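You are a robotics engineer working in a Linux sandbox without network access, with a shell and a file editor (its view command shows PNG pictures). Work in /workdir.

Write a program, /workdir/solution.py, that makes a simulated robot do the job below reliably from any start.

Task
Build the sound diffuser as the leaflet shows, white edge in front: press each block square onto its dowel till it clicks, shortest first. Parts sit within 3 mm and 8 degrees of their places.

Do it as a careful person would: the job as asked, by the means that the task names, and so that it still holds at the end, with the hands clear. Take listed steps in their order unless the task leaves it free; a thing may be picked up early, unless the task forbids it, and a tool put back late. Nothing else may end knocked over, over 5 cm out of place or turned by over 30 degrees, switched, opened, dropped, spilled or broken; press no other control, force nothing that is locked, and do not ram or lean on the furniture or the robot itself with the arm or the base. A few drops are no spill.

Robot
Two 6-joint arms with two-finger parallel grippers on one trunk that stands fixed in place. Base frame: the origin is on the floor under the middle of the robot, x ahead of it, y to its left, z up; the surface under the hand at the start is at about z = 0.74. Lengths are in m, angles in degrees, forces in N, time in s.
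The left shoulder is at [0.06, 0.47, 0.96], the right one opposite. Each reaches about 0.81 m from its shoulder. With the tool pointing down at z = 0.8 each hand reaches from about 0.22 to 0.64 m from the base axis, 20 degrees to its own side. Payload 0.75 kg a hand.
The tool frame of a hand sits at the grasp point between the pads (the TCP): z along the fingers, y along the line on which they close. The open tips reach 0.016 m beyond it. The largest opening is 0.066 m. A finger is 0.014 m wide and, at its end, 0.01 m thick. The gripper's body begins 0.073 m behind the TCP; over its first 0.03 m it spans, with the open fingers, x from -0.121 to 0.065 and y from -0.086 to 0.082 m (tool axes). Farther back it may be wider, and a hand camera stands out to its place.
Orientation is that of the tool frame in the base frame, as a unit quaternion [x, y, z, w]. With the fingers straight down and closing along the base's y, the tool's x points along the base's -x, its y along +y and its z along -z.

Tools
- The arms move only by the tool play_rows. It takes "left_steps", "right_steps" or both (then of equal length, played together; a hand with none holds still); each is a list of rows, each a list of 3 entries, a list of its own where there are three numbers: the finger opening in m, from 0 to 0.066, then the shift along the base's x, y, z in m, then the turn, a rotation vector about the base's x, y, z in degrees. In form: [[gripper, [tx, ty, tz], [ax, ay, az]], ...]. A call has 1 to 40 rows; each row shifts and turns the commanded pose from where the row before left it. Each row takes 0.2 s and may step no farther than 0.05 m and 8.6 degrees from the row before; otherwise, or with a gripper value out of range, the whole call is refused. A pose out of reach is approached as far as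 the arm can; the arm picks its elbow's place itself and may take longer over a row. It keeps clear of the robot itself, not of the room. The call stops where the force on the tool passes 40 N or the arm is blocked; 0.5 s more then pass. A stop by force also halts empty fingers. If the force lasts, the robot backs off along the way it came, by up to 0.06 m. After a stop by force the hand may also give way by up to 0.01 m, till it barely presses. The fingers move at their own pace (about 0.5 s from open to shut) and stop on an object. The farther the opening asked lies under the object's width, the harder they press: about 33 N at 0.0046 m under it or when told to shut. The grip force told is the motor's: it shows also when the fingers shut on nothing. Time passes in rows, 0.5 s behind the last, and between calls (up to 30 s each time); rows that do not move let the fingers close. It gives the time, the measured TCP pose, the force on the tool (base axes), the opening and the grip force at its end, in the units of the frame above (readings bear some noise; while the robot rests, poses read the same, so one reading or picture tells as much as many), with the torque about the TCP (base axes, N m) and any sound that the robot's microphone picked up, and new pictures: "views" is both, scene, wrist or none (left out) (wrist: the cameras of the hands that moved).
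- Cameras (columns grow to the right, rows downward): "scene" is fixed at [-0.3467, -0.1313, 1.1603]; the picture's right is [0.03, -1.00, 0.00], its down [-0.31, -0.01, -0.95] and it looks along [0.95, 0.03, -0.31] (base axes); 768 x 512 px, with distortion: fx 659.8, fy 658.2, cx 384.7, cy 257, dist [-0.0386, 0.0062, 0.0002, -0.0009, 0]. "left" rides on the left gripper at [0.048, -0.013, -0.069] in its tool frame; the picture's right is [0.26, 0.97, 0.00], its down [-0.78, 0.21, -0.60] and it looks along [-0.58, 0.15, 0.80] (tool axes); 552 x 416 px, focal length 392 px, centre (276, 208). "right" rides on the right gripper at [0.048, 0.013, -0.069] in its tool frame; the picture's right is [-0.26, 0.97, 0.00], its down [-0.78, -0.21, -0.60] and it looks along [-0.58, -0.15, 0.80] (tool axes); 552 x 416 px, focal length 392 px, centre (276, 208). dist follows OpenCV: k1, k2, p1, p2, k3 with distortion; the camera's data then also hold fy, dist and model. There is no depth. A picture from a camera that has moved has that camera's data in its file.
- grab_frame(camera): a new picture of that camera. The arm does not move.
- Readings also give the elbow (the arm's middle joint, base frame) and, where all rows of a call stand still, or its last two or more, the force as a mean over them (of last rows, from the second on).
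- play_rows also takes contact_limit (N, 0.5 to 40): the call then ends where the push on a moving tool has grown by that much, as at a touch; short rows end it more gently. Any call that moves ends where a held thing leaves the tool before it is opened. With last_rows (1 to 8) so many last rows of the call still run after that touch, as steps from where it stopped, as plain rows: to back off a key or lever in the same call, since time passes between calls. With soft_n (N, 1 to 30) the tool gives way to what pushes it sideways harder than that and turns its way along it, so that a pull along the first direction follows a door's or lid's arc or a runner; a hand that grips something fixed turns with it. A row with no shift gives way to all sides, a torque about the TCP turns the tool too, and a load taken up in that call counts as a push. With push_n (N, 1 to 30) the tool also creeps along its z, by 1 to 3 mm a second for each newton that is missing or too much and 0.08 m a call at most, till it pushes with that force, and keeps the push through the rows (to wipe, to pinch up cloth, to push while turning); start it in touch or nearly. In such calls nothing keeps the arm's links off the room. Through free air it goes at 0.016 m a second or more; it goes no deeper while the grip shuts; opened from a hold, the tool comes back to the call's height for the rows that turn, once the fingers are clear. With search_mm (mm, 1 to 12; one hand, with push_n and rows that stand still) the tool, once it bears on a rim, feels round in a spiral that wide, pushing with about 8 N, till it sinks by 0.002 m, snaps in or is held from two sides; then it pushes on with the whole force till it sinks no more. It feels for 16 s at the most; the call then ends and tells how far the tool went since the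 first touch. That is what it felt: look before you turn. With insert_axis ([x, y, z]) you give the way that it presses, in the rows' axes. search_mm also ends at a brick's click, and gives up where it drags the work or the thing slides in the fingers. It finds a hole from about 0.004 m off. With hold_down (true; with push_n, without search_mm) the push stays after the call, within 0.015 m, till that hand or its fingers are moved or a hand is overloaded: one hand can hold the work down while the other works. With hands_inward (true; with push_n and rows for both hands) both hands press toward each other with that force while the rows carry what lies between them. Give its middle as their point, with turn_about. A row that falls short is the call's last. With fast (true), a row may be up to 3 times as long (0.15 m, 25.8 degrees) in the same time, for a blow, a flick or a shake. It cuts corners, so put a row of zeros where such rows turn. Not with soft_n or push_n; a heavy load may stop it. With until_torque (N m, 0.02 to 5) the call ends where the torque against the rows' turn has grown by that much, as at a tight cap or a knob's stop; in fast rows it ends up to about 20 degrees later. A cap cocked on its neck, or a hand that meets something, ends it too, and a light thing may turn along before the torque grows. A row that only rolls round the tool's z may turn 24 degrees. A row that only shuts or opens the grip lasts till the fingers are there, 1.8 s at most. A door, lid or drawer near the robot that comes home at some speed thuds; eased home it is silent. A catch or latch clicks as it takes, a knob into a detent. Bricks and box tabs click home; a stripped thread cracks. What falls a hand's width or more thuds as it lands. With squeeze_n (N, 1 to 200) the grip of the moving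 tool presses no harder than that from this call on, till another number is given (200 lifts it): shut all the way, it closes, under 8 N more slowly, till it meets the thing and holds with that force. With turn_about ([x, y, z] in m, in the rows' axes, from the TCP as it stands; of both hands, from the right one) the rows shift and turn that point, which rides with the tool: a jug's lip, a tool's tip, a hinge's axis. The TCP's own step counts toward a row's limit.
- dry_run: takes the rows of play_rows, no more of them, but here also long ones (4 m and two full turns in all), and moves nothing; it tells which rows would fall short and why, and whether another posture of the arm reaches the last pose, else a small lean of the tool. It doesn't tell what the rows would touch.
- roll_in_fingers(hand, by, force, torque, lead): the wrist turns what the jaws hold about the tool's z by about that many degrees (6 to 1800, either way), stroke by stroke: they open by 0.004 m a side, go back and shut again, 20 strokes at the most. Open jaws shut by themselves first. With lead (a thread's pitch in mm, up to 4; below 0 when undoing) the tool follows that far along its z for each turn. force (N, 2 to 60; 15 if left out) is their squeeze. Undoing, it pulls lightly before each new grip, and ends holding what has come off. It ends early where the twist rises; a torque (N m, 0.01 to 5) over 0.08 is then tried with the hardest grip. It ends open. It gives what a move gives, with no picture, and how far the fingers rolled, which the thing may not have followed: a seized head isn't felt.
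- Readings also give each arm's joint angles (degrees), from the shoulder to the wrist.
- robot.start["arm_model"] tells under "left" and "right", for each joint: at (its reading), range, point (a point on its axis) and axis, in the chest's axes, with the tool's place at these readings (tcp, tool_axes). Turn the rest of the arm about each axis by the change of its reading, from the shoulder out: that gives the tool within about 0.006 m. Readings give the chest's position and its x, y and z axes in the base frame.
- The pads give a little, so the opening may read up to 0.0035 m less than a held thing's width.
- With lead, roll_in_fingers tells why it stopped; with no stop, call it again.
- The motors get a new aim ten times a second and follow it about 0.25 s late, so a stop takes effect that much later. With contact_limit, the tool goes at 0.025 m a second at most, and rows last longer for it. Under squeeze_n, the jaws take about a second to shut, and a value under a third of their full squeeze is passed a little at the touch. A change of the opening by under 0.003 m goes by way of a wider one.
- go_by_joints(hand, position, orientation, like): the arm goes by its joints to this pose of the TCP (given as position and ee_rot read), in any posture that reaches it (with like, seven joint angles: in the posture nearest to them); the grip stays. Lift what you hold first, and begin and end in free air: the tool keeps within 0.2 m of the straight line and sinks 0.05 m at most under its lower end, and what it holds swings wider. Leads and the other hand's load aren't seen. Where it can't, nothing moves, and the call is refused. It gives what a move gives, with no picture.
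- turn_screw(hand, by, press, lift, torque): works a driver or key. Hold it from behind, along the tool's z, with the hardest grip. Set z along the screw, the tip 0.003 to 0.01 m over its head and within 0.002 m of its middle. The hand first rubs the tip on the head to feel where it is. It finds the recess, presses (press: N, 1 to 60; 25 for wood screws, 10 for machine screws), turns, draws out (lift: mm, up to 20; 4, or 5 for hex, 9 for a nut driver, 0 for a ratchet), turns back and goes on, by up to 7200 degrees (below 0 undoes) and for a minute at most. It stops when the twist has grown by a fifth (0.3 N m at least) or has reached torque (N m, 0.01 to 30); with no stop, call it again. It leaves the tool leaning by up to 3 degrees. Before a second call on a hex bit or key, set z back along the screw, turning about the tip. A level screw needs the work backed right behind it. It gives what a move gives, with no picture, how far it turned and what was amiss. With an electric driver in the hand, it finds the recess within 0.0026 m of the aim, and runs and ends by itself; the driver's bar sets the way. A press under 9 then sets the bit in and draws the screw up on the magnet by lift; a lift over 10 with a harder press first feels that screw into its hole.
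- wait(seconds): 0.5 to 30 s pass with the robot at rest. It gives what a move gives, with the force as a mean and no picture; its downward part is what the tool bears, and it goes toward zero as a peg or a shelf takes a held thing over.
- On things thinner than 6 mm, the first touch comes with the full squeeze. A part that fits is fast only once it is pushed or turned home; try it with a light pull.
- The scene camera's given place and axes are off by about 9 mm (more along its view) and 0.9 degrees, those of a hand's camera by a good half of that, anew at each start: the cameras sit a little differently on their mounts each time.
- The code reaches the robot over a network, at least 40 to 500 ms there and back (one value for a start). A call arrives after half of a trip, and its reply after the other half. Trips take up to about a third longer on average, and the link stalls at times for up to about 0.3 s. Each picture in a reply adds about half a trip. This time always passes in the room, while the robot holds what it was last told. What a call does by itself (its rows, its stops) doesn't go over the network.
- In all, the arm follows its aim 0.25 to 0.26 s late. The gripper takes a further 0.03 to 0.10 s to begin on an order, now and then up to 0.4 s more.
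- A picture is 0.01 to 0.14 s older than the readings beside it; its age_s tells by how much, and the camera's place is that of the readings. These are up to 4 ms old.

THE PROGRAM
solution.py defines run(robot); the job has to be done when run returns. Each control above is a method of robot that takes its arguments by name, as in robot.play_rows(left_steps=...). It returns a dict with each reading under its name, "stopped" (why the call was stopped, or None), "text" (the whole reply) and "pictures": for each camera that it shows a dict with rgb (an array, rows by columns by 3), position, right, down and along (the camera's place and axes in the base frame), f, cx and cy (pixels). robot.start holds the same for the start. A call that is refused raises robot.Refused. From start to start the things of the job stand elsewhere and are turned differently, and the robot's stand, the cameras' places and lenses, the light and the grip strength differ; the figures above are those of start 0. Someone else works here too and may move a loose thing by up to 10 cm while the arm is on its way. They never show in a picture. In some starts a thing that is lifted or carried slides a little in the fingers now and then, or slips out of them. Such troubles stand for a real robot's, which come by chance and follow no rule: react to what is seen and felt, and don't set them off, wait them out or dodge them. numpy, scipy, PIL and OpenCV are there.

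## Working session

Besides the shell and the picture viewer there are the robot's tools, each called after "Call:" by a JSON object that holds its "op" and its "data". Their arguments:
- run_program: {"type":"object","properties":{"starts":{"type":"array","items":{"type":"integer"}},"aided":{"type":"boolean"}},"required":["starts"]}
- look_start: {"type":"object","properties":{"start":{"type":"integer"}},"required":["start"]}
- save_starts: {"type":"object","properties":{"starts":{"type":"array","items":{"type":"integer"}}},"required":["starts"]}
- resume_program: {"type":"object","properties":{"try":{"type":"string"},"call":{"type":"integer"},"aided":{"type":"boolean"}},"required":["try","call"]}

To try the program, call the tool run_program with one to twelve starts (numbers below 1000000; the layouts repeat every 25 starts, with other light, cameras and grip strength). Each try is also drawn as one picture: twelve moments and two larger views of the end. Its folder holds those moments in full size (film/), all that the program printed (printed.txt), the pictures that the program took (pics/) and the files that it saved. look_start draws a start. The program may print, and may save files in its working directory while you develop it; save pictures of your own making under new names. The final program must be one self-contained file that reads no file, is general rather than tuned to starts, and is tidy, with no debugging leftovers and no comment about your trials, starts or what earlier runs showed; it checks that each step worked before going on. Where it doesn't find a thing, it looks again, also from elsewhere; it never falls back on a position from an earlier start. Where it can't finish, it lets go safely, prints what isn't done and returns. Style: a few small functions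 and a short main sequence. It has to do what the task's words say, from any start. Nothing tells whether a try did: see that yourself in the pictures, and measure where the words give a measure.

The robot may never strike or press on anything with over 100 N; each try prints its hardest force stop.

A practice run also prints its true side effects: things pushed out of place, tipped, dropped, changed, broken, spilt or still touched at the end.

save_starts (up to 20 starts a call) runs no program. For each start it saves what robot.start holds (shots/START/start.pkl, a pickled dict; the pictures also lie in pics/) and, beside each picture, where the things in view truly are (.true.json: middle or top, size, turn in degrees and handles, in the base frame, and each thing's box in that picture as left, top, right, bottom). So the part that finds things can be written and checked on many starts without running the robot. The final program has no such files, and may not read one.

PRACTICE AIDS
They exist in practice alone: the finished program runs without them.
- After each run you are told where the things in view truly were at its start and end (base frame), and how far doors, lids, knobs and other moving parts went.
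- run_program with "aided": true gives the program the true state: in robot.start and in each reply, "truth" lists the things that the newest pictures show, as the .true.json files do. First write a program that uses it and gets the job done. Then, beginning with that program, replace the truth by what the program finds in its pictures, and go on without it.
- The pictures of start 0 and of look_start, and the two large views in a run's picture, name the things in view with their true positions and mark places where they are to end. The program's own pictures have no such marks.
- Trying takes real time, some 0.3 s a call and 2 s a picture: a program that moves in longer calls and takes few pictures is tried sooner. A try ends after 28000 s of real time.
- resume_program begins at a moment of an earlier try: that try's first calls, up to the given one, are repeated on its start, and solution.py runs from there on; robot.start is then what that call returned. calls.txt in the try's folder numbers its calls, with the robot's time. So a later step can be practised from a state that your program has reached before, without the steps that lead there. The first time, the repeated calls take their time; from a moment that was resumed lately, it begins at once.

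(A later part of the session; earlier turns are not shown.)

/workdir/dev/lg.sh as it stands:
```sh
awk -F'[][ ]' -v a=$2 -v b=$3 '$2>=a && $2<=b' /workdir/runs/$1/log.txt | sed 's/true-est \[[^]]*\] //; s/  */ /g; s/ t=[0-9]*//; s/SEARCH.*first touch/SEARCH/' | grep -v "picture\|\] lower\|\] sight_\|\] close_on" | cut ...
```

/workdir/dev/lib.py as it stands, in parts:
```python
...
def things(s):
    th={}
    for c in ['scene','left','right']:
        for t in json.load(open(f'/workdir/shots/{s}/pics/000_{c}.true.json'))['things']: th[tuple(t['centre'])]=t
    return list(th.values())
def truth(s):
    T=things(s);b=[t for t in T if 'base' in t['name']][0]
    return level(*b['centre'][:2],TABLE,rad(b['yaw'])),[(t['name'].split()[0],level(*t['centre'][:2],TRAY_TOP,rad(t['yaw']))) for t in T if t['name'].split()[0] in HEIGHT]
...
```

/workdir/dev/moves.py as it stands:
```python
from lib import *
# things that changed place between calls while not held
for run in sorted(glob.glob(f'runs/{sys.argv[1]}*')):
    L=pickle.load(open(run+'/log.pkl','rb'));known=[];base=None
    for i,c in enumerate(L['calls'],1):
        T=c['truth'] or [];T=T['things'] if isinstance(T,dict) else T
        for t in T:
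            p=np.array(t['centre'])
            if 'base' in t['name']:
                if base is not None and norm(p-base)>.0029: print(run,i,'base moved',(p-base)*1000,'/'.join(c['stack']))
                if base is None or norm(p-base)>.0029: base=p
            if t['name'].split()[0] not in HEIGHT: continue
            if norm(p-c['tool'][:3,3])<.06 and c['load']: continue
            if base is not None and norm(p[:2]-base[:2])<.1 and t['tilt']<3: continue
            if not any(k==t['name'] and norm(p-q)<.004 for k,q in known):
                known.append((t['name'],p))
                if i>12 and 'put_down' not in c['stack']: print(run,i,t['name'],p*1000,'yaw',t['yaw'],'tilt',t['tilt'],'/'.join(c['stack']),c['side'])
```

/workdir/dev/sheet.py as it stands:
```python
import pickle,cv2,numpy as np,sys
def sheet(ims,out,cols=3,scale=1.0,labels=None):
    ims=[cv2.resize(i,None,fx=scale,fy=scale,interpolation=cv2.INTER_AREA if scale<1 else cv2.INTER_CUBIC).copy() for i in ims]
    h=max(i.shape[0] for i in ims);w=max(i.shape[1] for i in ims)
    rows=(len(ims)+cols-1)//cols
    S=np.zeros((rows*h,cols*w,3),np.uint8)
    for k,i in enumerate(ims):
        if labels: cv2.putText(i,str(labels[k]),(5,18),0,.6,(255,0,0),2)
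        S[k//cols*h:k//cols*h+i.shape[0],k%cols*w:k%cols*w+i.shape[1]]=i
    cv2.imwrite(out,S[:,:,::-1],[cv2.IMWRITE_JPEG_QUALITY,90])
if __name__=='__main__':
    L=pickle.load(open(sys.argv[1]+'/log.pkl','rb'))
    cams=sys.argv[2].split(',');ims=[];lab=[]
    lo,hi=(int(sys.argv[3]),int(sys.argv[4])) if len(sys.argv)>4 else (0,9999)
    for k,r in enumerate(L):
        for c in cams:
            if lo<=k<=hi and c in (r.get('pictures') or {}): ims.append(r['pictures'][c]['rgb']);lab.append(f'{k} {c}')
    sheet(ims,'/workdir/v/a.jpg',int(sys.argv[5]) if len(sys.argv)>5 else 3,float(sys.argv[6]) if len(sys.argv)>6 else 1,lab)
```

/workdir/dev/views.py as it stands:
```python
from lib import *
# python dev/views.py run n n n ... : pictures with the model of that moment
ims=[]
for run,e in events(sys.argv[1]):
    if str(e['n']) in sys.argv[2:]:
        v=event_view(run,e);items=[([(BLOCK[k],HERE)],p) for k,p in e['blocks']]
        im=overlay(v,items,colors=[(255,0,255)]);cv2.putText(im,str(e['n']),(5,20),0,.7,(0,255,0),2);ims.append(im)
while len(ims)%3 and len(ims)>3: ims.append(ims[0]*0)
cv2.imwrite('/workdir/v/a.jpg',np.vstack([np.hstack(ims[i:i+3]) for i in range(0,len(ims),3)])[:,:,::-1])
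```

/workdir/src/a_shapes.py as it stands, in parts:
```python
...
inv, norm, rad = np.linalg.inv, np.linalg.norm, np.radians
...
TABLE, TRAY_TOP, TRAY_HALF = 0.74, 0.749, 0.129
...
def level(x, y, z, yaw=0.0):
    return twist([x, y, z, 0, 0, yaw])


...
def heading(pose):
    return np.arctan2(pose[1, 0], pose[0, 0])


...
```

View /workdir/start0/pics/000_scene.png

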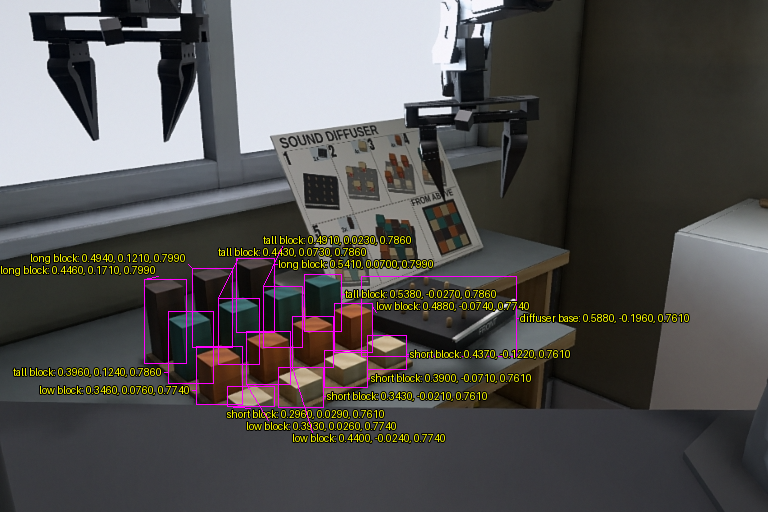

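```bash
cd /workdir && cat > dev/t_lay.py <<'E'
from lib import *
for s in range(25):
    base,bl=truth(s)
    T=things(s)
    mids=np.array([p[:2,3] for k,p in bl])
    # tray axes from short->long
    sh=np.mean([p[:2,3] for k,p in bl if k=='short'],0);ta=np.mean([p[:2,3] for k,p in bl if k=='tall'],0)
    ay=(ta-sh)/norm(ta-sh);yaw=np.arctan2(ay[1],ay[0])-np.pi/2
    c=sh+ay*.1035
    tray=level(*c,TABLE,yaw);b=inv(tray)@base
    print(s,len(bl),'tray',c*1000,round(np.degrees(yaw)),'base',base[:2,3]*1000,'in tray',b[:2,3]*1000,round(np.degrees(heading(b))),set(t['name'] for t in T if 'block' not in t['name']))
E
python dev/t_lay.py; cat shots/0/pics/000_scene.true.json | head -c 1500
```

```text
0 15 tray [441.9   24.65] -47 base [ 588. -196.] in tray [260.83 -44.72] 11 {'diffuser base'}
1 15 tray [429.31  88.81] -45 base [ 554. -143.] in tray [251.69 -77.04] -12 {'diffuser base'}
2 15 tray [423.56  79.31] -45 base [ 573. -130.] in tray [253.89 -41.03] -8 {'diffuser base'}
3 15 tray [447.3   98.55] -46 base [ 588. -136.] in tray [266.33 -62.28] -5 {'diffuser base'}
4 15 tray [434.94  81.44] -45 base [ 600. -128.] in tray [264.81 -31.38] -1 {'diffuser base'}
5 15 tray [399.69 187.44] -45 base [549. -20.] in tray [252.26 -41.1 ] 4 {'diffuser base'}
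6 15 tray [436.65  18.9 ] -47 base [ 611. -168.] in tray [255.59  -1.02] 13 {'diffuser base'}
7 14 tray [439.6   74.38] -32 base [ 554. -149.] in tray [ 215.52 -128.6 ] -17 {'diffuser base'}
8 15 tray [473.09 122.52] -44 base [634. -81.] in tray [257.33 -33.1 ] 11 {'diffuser base'}
9 15 tray [434.78  10.59] -45 base [ 591. -201.] in tray [260.13 -38.82] 1 {'diffuser base'}
10 15 tray [434.78  10.59] -45 base [ 555. -228.] in tray [253.83 -83.38] -2 {'diffuser base'}
11 15 tray [434.78  10.59] -45 base [ 602. -192.] in tray [261.53 -24.68] -3 {'diffuser base'}
12 15 tray [434.84 152.03] -45 base [546. -76.] in tray [239.74 -82.95] -3 {'diffuser base'}
13 15 tray [434.84 152.03] -45 base [573. -83.] in tray [263.8  -68.84] -6 {'diffuser base'}
14 15 tray [401.44 188.41] -44 base [540. -32.] in tray [252.82 -62.16] 9 {'diffuser base'}
15 15 tray [434.94  81.44] -45 base [ 577. -135.] in tray [253.5  -52.59] -5 {'diffuser base'}
16 15 tray [441.03 166.23] -47 base [599. -45.] in tray [262.35 -27.27] 13 {'diffuser base'}
17 15 tray [434.78  10.59] -45 base [ 622. -188.] in tray [272.82  -7.69] -11 {'diffuser base'}
18 15 tray [434.78  10.59] -45 base [ 577. -220.] in tray [263.7  -62.15] 4 {'diffuser base'}
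19 15 tray [434.78  10.59] -45 base [ 589. -196.] in tray [255.18 -36.71] -3 {'diffuser base'}
20 15 tray [440.    22.37] -45 base [ 576. -231.] in tray [275.96 -80.87] 5 {'diffuser base'}
21 15 tray [466.34 184.27] -46 base [593. -46.] in tray [253.28 -70.13] -4 {'diffuser base'}
22 15 tray [474.87 127.62] -43 base [ 592. -133.] in tray [ 262.73 -112.33] -6 {'diffuser base'}
23 15 tray [423.77 149.34] -44 base [600. -58.] in tray [270.93 -25.38] -10 {'diffuser base'}
24 14 tray [436.54 149.67] -40 base [568. -82.] in tray [250.02 -91.89] 1 {'diffuser base'}
{"time_s": 0.0, "things": [{"name": "diffuser base", "centre": [0.588, -0.196, 0.761], "size": [0.18, 0.18, 0.042], "yaw": -36.0, "tilt": 0, "foot_top_z": [0.74, 0.782], "box": [361, 276, 516, 356]}, {"name": "low block", "centre": [0.346, 0.076, 0.774], "size": [0.038, 0.038, 0.05], "yaw": -47.0, "tilt": 0, "foot_top_z": [0.749, 0.799], "box": [196, 346, 242, 404]}, {"name": "short block", "centre": [0.296, 0.029, 0.761], "size": [0.038, 0.038, 0.025], "yaw": -47.0, "tilt": 0, "foot_top_z": [0.749, 0.774], "box": [227, 386, 274, 406]}, {"name": "tall block", "centre": [0.396, 0.124, 0.786], "size": [0.038, 0.038, 0.075], "yaw": -47.0, "tilt": 0, "foot_top_z": [0.749, 0.824], "box": [168, 311, 213, 383]}, {"name": "short block", "centre": [0.343, -0.021, 0.761], "size": [0.038, 0.038, 0.025], "yaw": -47.0, "tilt": 0, "foot_top_z": [0.749, 0.774], "box": [278, 367, 323, 407]}, {"name": "long block", "centre": [0.446, 0.171, 0.799], "size": [0.038, 0.038, 0.1], "yaw": -47.0, "tilt": 0, "foot_top_z": [0.749, 0.849], "box": [144, 279, 186, 363]}, {"name": "low block", "centre": [0.393, 0.026, 0.774], "size": [0.038, 0.038, 0.05], "yaw": -47.0, "tilt": 0, "foot_top_z": [0.749, 0.799], "box": [246, 331, 290, 384]}, {"name":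 "long block", "centre": [0.494, 0.121, 0.799], "size": [0.038, 0.038, 0.1], "yaw": -47.0, "tilt": 0, "foot_top_z": [0.749, 0.849], "box": [192, 268, 232, 347]}, {"name": "short block", "centre": [0.39, -0.071, 0.761], "size": [0.038, 0.038, 0.025], "yaw": -47.0,
```

```bash
cd /workdir && grep -n "survey\|MISHAP\|missing\|(.* .* .*) .*(.* .* .*) " runs/018_start2/log.txt | cut -c1-330 | head -60; python dev/moves.py 018
```

```text
18:[7 t=31]  survey 
33:[15 t=92]   -> missing {'short': 1} tray (380.4 111.8 740.0 y-45.2 t0.0)
34:        long(473 173 749) low(423 26 749) tall(472 74 749) low(471 -23 749) tall(520 26 749) long(522 125 749) long(424 222 749) tall(375 174 749) tall(423 124 749) low(326 124 749) low(375 76 749) short(324 27 749) short(373 -22 749) short(421 -70 749)
137:[114 t=278]    MISHAP no short block can be brought to its dowel
139:[116 t=282]  survey 
147:[123 t=327]   -> missing {} tray (380.4 111.8 740.0 y-45.2 t0.0)
148:        long(473 174 749) long(424 223 749) tall(422 123 749) low(374 75 749) low(422 27 749) tall(471 75 749) low(471 -22 749) long(520 124 749) low(327 125 749) tall(376 173 749) short(276 77 749) tall(521 26 749)
156:[126 t=342]      MISHAP a block seems to have been moved
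158:[128 t=347]  survey 
167:[136 t=400]   -> missing {'low': 1} tray (380.4 111.8 740.0 y-45.2 t0.0)
168:        long(472 174 749) tall(423 124 749) long(424 223 749) low(374 75 749) low(422 27 749) tall(471 75 749) long(520 124 749) tall(375 174 749) low(326 125 749) short(276 76 749) tall(521 25 749)
204:[168 t=461]      MISHAP a block seems to have been moved
206:[170 t=466]  survey 
215:[178 t=514]   -> missing {'low': 1} tray (380.4 111.8 740.0 y-45.2 t0.0)
216:        long(424 223 749) long(473 174 749) tall(423 124 749) low(374 75 749) low(422 27 749) tall(471 75 749) long(520 124 749) low(327 125 749) tall(376 174 749) tall(521 26 749)
259:[211 t=576]      MISHAP a block seems to have been moved
261:[213 t=580]  survey 
269:[220 t=619]   -> missing {} tray (380.4 111.8 740.0 y-45.2 t0.0)
270:        long(473 174 749) long(424 223 749) tall(423 124 749) low(422 27 749) tall(471 75 749) long(520 123 749) low(471 -22 749) low(327 125 749) tall(376 174 749) tall(521 26 749)
282:[234 t=647]    MISHAP the block is not in the fingers
284:[236 t=650]  survey 
292:[243 t=685]   -> missing {} tray (380.4 111.8 740.0 y-45.2 t0.0)
293:        long(473 174 749) long(423 223 749) tall(423 124 749) low(422 27 749) tall(471 75 749) long(519 123 749) low(471 -22 749) tall(376 173 749) low(322 112 749) tall(521 26 749)
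349:[295 t=772]    MISHAP the block is not in the fingers
351:[297 t=776]  survey 
359:[304 t=811]   -> missing {} tray (380.4 111.8 740.0 y-45.2 t0.0)
360:        long(473 173 749) long(424 222 749) tall(423 124 749) low(423 27 749) tall(472 75 749) low(466 -27 749) long(520 123 749) tall(375 174 749) tall(521 26 749)
370:[312 t=831]      MISHAP a low block is not where it was
372:[314 t=834]  survey 
381:[322 t=881]   -> missing {'low': 1} tray (380.4 111.8 740.0 y-45.2 t0.0)
382:        long(470 170 749) long(424 222 749) tall(423 124 749) low(422 26 749) tall(471 75 749) long(521 124 749) tall(375 174 749) tall(521 26 749)
390:[326 t=893]      MISHAP a block seems to have been moved
392:[328 t=898]  survey 
401:[336 t=948]   -> missing {'low': 1} tray (380.4 111.8 740.0 y-45.2 t0.0)
402:        long(424 223 749) long(473 173 749) tall(423 124 749) low(422 27 749) tall(469 74 749) long(520 124 749) tall(375 174 749) tall(521 26 749)
412:[348 t=971]      MISHAP the right hand has come down on something
414:[350 t=975]  survey 
423:[358 t=1021]   -> missing {'low': 1} tray (380.4 111.8 740.0 y-45.2 t0.0)
424:        long(473 174 749) long(424 223 749) tall(423 124 749) low(422 27 749) tall(471 76 749) long(520 124 749) tall(375 173 749) tall(521 26 749)
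434:[370 t=1044]      MISHAP the right hand has come down on something
436:[372 t=1048]  survey 
445:[380 t=1095]   -> missing {'low': 1} tray (380.4 111.8 740.0 y-45.2 t0.0)
446:        long(473 174 749) long(424 223 749) tall(423 124 749) low(422 27 749) tall(471 75 749) long(520 124 749) tall(375 173 749) tall(521 26 749)
477:[408 t=1139]    MISHAP no low block can be brought to its dowel
479:[410 t=1143]  survey 
488:[418 t=1193]   -> missing {'low': 1} tray (380.4 111.8 740.0 y-45.2 t0.0)
489:        long(469 170 749) long(424 223 749) tall(423 124 749) tall(471 76 749) long(521 125 749) tall(376 174 749) tall(521 26 749)
491:[418 t=1193]    MISHAP no low block can be brought to its dowel
493:[420 t=1199]  survey 
502:[428 t=1250]   -> missing {'low': 1} tray (380.4 111.8 740.0 y-45.2 t0.0)
503:        long(470 171 749) long(424 223 749) tall(423 125 749) tall(471 76 749) long(521 125 749) tall(376 173 749) tall(521 26 749)
505:[428 t=1250]    MISHAP no low block can be brought to its dowel
507:[430 t=1257]  survey 
516:[438 t=1306]   -> missing {'low': 1} tray (380.4 111.8 740.0 y-45.2 t0.0)
517:        long(473 173 749) long(424 223 749) tall(423 124 749) tall(471 75 749) long(521 124 749) tall(376 174 749) tall(521 26 749)
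519:[438 t=1306]    MISHAP no low block can be brought to its dowel
521:[440 t=1312]  survey 
530:[448 t=1360]   -> missing {'low': 1} tray (380.4 111.8 740.0 y-45.2 t0.0)
531:        long(473 174 749) long(424 223 749) tall(423 124 749) tall(471 75 749) long(520 124 749) tall(375 174 749) tall(521 26 749)
533:[448 t=1360]    MISHAP no low block can be brought to its dowel
runs/018_start17 262 low block [ 520. -117.  769.] yaw -51.0 tilt 16 let_go right
runs/018_start2 234 low block [321. 115. 774.] yaw -51.0 tilt 0 press_home right
runs/018_start2 295 low block [466. -24. 774.] yaw -42.0 tilt 0 press_home right
runs/018_start2 311 low block [465.   7. 774.] yaw -40.0 tilt 0 pick/sight_block right
runs/018_start2 349 low block [471.   8. 774.] yaw -39.0 tilt 0 let_go right
runs/018_start2 370 low block [475.  14. 774.] yaw -39.0 tilt 0 pick/close_on right
runs/018_start2 371 low block [479.  13. 774.] yaw -39.0 tilt 0 let_go right
runs/018_start21 31 base moved [-27. -26.   0.] draw_base
runs/018_start21 128 base moved [3. 2. 0.] press_home
runs/018_start21 366 low block [485.  43. 774.] yaw -137.0 tilt 0 pick/close_on right
runs/018_start8 29 base moved [-25. -24.   0.] draw_base
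runs/018_start8 501 tall block [424. -68. 759.] yaw 42.0 tilt 90 press_home right
```

```bash
cd /workdir && sed -n 362,382p runs/018_start2/log.txt | cut -c1-150; python dev/views.py 018_start2 $(sed -n 372,381p runs/018_start2/log.txt | grep -o "picture [0-9]*" | cut -d' ' -f2 | head -6)
```

```text
[307 t=818]    picture 101 right
[307 t=818]     -> fit q 0.90 n 1129 (572.5 -134.7 740.1 y-53.3 t0.1)
[307 t=818]   -> (572.5 -134.7 740.1 y-53.3 t0.1) true-est [ 1.5  4.8 -0.1] yaw 0.3 tilt 0
[307 t=818]  pick right low (465.9 -27.2 749.0 y47.9 t0.0) lean 16
[307 t=818]    sight_block 
[308 t=822]      picture 102 right
[311 t=828]      picture 103 right
[312 t=831]      picture 104 right
[312 t=831]      MISHAP a low block is not where it was
[312 t=831]  let_go 
[314 t=834]  survey 
[315 t=837]    picture 105 right
[316 t=842]    picture 106 right
[317 t=847]    picture 107 right
[318 t=853]    picture 108 right
[319 t=860]    picture 109 right
[320 t=868]    picture 110 right
[321 t=874]    picture 111 right
[322 t=881]    picture 112 right
[322 t=881]   -> missing {'low': 1} tray (380.4 111.8 740.0 y-45.2 t0.0)
        long(470 170 749) long(424 222 749) tall(423 124 749) low(422 26 749) tall(471 75 749) long(521 124 749) tall(375 174 749) tall(521 26 749)
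```

View /workdir/v/a.jpg

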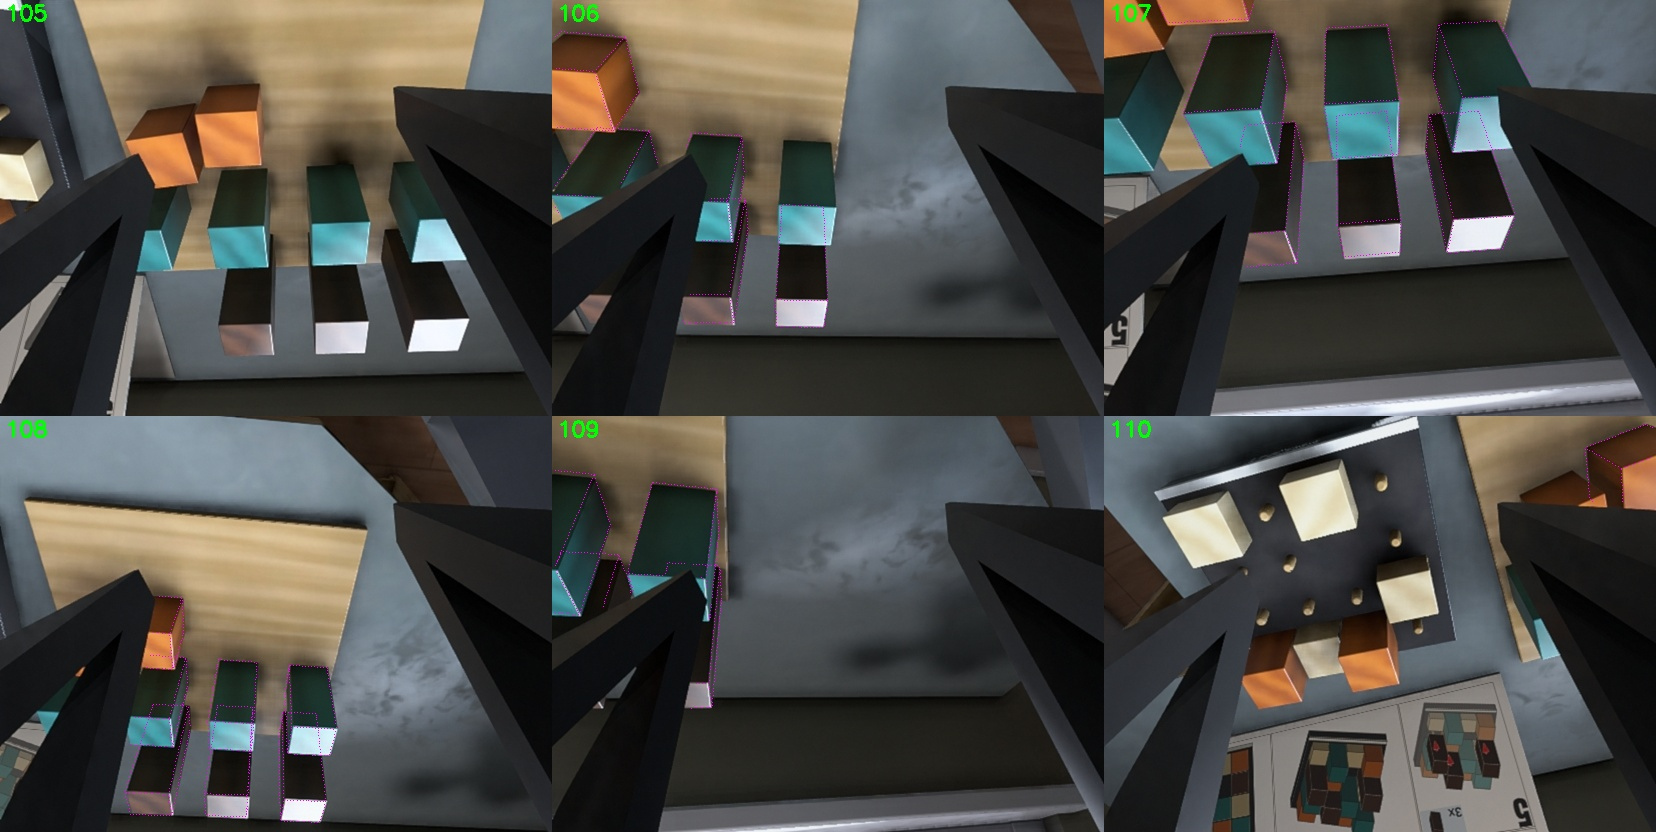

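```bash
cd /workdir && grep -n "MISHAP\|missing\|pick \|plan_clearing\|put_down\|calibrate\|errors" runs/018_start21/log.txt | cut -c1-170 | sed 's/  */ /g' | head -70; for r in runs/01[5-8]*; do echo $r $(grep -m1 -o "tray (.*" $r/log.txt); done
```

```text
4:[0 t=0] calibrate right
17:[7 t=30] -> (600.8 -63.2 740.4 y-51.6 t0.0) errors [ 0. -0. 0. -4.3 0.5 0. ] true-est [-7.8 17.2 -0.4] yaw 1.6 tilt 0
25:[11 t=59] -> missing {} tray (484.7 174.6 740.0 y-46.2 t0.0)
27:[11 t=59] calibrate left
40:[18 t=92] -> (472.2 180.0 739.2 y-45.3 t0.0) errors [-0.1 0.1 -0.3 3.2 -1. -2.5]
56:[39 t=131] pick right short (479.9 26.8 749.0 y43.8 t0.0) lean 36
90:[70 t=182] pick right short (414.1 68.8 749.0 y41.4 t0.0) lean 24
120:[102 t=233] pick right short (385.1 125.6 749.0 y44.0 t0.0) lean 32
151:[130 t=280] pick left short (338.1 176.1 749.0 y-135.8 t0.0) lean 16
158:[146 t=312] put_down (458.6 57.3 749.0 y43.8 t0.0)
179:[162 t=345] pick right short (459.0 56.8 748.0 y43.8 t0.0) lean 24
208:[193 t=394] pick right low (529.9 74.8 749.0 y43.9 t0.0) lean 44
236:[220 t=434] pick left low (388.2 224.8 749.0 y44.0 t0.0) lean 16
242:[232 t=459] put_down (481.7 33.2 749.0 y-46.2 t0.0)
263:[248 t=490] pick right low (482.0 30.2 747.2 y43.6 t0.0) lean 36
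294:[273 t=532] pick left low (435.7 174.9 749.0 y44.0 t0.0) lean 16
300:[285 t=556] put_down (481.7 33.2 749.0 y-46.2 t0.0)
321:[301 t=586] pick right low (483.1 32.6 747.3 y43.9 t0.0) lean 24
348:[327 t=626] pick left low (482.6 124.3 749.0 y44.0 t0.0) lean 16
354:[339 t=650] put_down (481.7 33.2 749.0 y-46.2 t0.0)
375:[355 t=682] pick right low (484.2 33.1 747.4 y43.7 t0.0) lean 24
403:[382 t=721] pick left tall (437.8 272.4 749.0 y44.1 t0.0) lean 16
409:[392 t=742] put_down (481.7 33.2 749.0 y-46.2 t0.0)
430:[407 t=772] pick right tall (481.7 32.6 747.4 y44.0 t0.0) lean 40
460:[434 t=810] pick left tall (484.6 222.2 749.0 y44.1 t0.0) lean 16
466:[444 t=832] put_down (481.7 33.2 749.0 y-46.2 t0.0)
487:[459 t=862] pick right tall (482.5 31.9 747.1 y44.0 t0.0) lean 32
520:[489 t=904] pick left tall (533.4 173.5 749.0 y44.1 t0.0) lean 16
526:[499 t=927] put_down (481.7 33.2 749.0 y-46.2 t0.0)
548:[516 t=958] pick right tall (482.9 33.4 747.6 y43.6 t0.0) lean 28
590:[551 t=1006] plan_clearing 
592:[551 t=1006] pick left long (582.7 221.0 749.0 y-45.8 t0.0) lean 16
598:[559 t=1025] put_down (343.3 177.6 749.0 y-46.2 t0.0)
616:[573 t=1045] plan_clearing 
617:[573 t=1045] MISHAP no tall block can be brought to its dowel
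622:[578 t=1061] -> missing {} tray (484.7 174.6 740.0 y-46.2 t0.0)
624:[578 t=1061] plan_clearing 
625:[578 t=1061] MISHAP no tall block can be brought to its dowel
633:[585 t=1082] -> missing {} tray (484.7 174.6 740.0 y-46.2 t0.0)
635:[585 t=1082] plan_clearing 
636:[585 t=1082] MISHAP no tall block can be brought to its dowel
644:[592 t=1108] -> missing {} tray (484.7 174.6 740.0 y-46.2 t0.0)
646:[592 t=1108] plan_clearing 
647:[592 t=1108] MISHAP no tall block can be brought to its dowel
652:[596 t=1120] -> missing {} tray (484.7 174.6 740.0 y-46.2 t0.0)
654:[596 t=1120] plan_clearing 
655:[596 t=1120] MISHAP no tall block can be brought to its dowel
660:[600 t=1132] -> missing {} tray (484.7 174.6 740.0 y-46.2 t0.0)
663:[600 t=1132] pick left tall (580.7 123.1 749.0 y-46.0 t0.0) lean 32
669:[610 t=1155] put_down (481.7 33.2 749.0 y-46.2 t0.0)
690:[626 t=1184] pick right tall (483.1 31.2 747.6 y43.7 t0.0) lean 24
734:[660 t=1231] pick right long (357.1 171.5 749.0 y42.9 t0.0) lean 44
814:[715 t=1302] pick left long (534.4 270.2 749.0 y-45.5 t0.0) lean 16
820:[723 t=1321] put_down (481.7 33.2 749.0 y-46.2 t0.0)
842:[739 t=1349] pick right long (481.9 33.0 747.5 y43.8 t0.0) lean 24
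875:[767 t=1388] pick left long (488.0 320.5 749.0 y-45.8 t0.0) lean 16
881:[775 t=1406] put_down (481.7 33.2 749.0 y-46.2 t0.0)
896:[784 t=1427] pick right long (482.5 32.5 747.4 y44.1 t0.0) lean 24
runs/015_start0 tray (446.9 16.5 740.0 y-47.4 t0.0)
runs/015_start10 tray (438.0 7.0 740.0 y-45.4 t0.0)
runs/015_start13 tray (434.7 159.5 740.0 y-44.0 t0.0)
runs/015_start3 tray (454.3 94.4 740.0 y-46.8 t0.0)
runs/016_start1 tray (435.1 83.9 740.0 y-45.1 t0.0)
runs/016_start10 tray (438.4 7.2 740.0 y-45.3 t0.0)
runs/016_start14 tray (393.4 196.5 740.0 y-43.6 t0.0)
runs/016_start17 tray (465.9 -41.0 740.0 y-45.7 t0.0)
runs/016_start2 tray (422.4 75.1 740.0 y-45.1 t0.0)
runs/016_start24 tray (422.9 166.3 740.0 y-45.8 t0.0)
runs/016_start4 tray (468.1 45.4 740.0 y-46.2 t0.0)
runs/016_start7 tray (448.9 70.5 740.0 y-47.8 t0.0)
runs/017_start16 tray (469.8 147.9 740.0 y-48.4 t0.0)
runs/017_start17 tray (467.8 -34.7 740.0 y-49.8 t0.0)
runs/017_start2 tray (451.4 42.9 740.0 y-46.9 t0.0)
runs/017_start21 tray (485.4 175.2 740.0 y-45.8 t0.0)
runs/017_start24 tray (445.8 141.6 740.0 y-45.5 t0.0)
runs/017_start8 tray (466.2 127.9 740.0 y-43.2 t0.0)
runs/018_start17 tray (457.2 -37.5 740.0 y-53.6 t0.0)
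runs/018_start2 tray (380.4 111.8 740.0 y-45.2 t0.0)
runs/018_start21 tray (484.7 174.6 740.0 y-46.2 t0.0)
runs/018_start24 tray (422.7 166.9 740.0 y-45.6 t0.0)
runs/018_start8 tray (468.2 131.6 740.0 y-46.3 t0.0)
```

```bash
cd /workdir && sh dev/lg.sh 018_start8 490 530 160 | head -30; grep -n "picture" runs/018_start8/log.txt | awk -F'[][ ]+' '$2>=500 && $2<=520' | head -12
```

```text
[491] -> fit q 0.83 n 1461 (602.7 -95.2 740.1 y-40.6 t0.4)
[491] -> (602.7 -95.2 740.1 y-40.6 t0.4) yaw -1.4 tilt 0
[491] pick right tall (465.9 -11.1 748.0 y44.1 t0.0) lean 16
[494] -> (455.8 -7.9 747.9 y45.3 t0.0) yaw -1.3 tilt 0
[500] press_home (3, 2) tall
[501] HEARD None STOPPED stopped in row 10 (right hand): the held thing left the tool; the commanded pose is now the measured one
[501] MISHAP the block is not in the fingers
[501] let_go 
[503] survey 
[511] -> missing {'tall': 1} tray (468.2 131.6 740.0 y-46.3 t0.0)
[511] plan_clearing 
[511] MISHAP no tall block can be brought to its dowel
[511] let_go 
[513] survey 
[521] -> missing {'tall': 1} tray (468.2 131.6 740.0 y-46.3 t0.0)
[521] plan_clearing 
[521] MISHAP no tall block can be brought to its dowel
[521] let_go 
[523] survey 
564:[504 t=887]    picture 84 right
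565:[505 t=892]    picture 85 right
566:[506 t=896]    picture 86 right
567:[507 t=900]    picture 87 right
568:[508 t=905]    picture 88 right
569:[509 t=911]    picture 89 right
570:[510 t=916]    picture 90 right
571:[511 t=921]    picture 91 right
578:[514 t=930]    picture 92 right
579:[515 t=936]    picture 93 right
580:[516 t=939]    picture 94 right
581:[517 t=943]    picture 95 right
```

```bash
cd /workdir && python dev/views.py 018_start8 84 85 87 89 91 95
```

```text
(no output)
```

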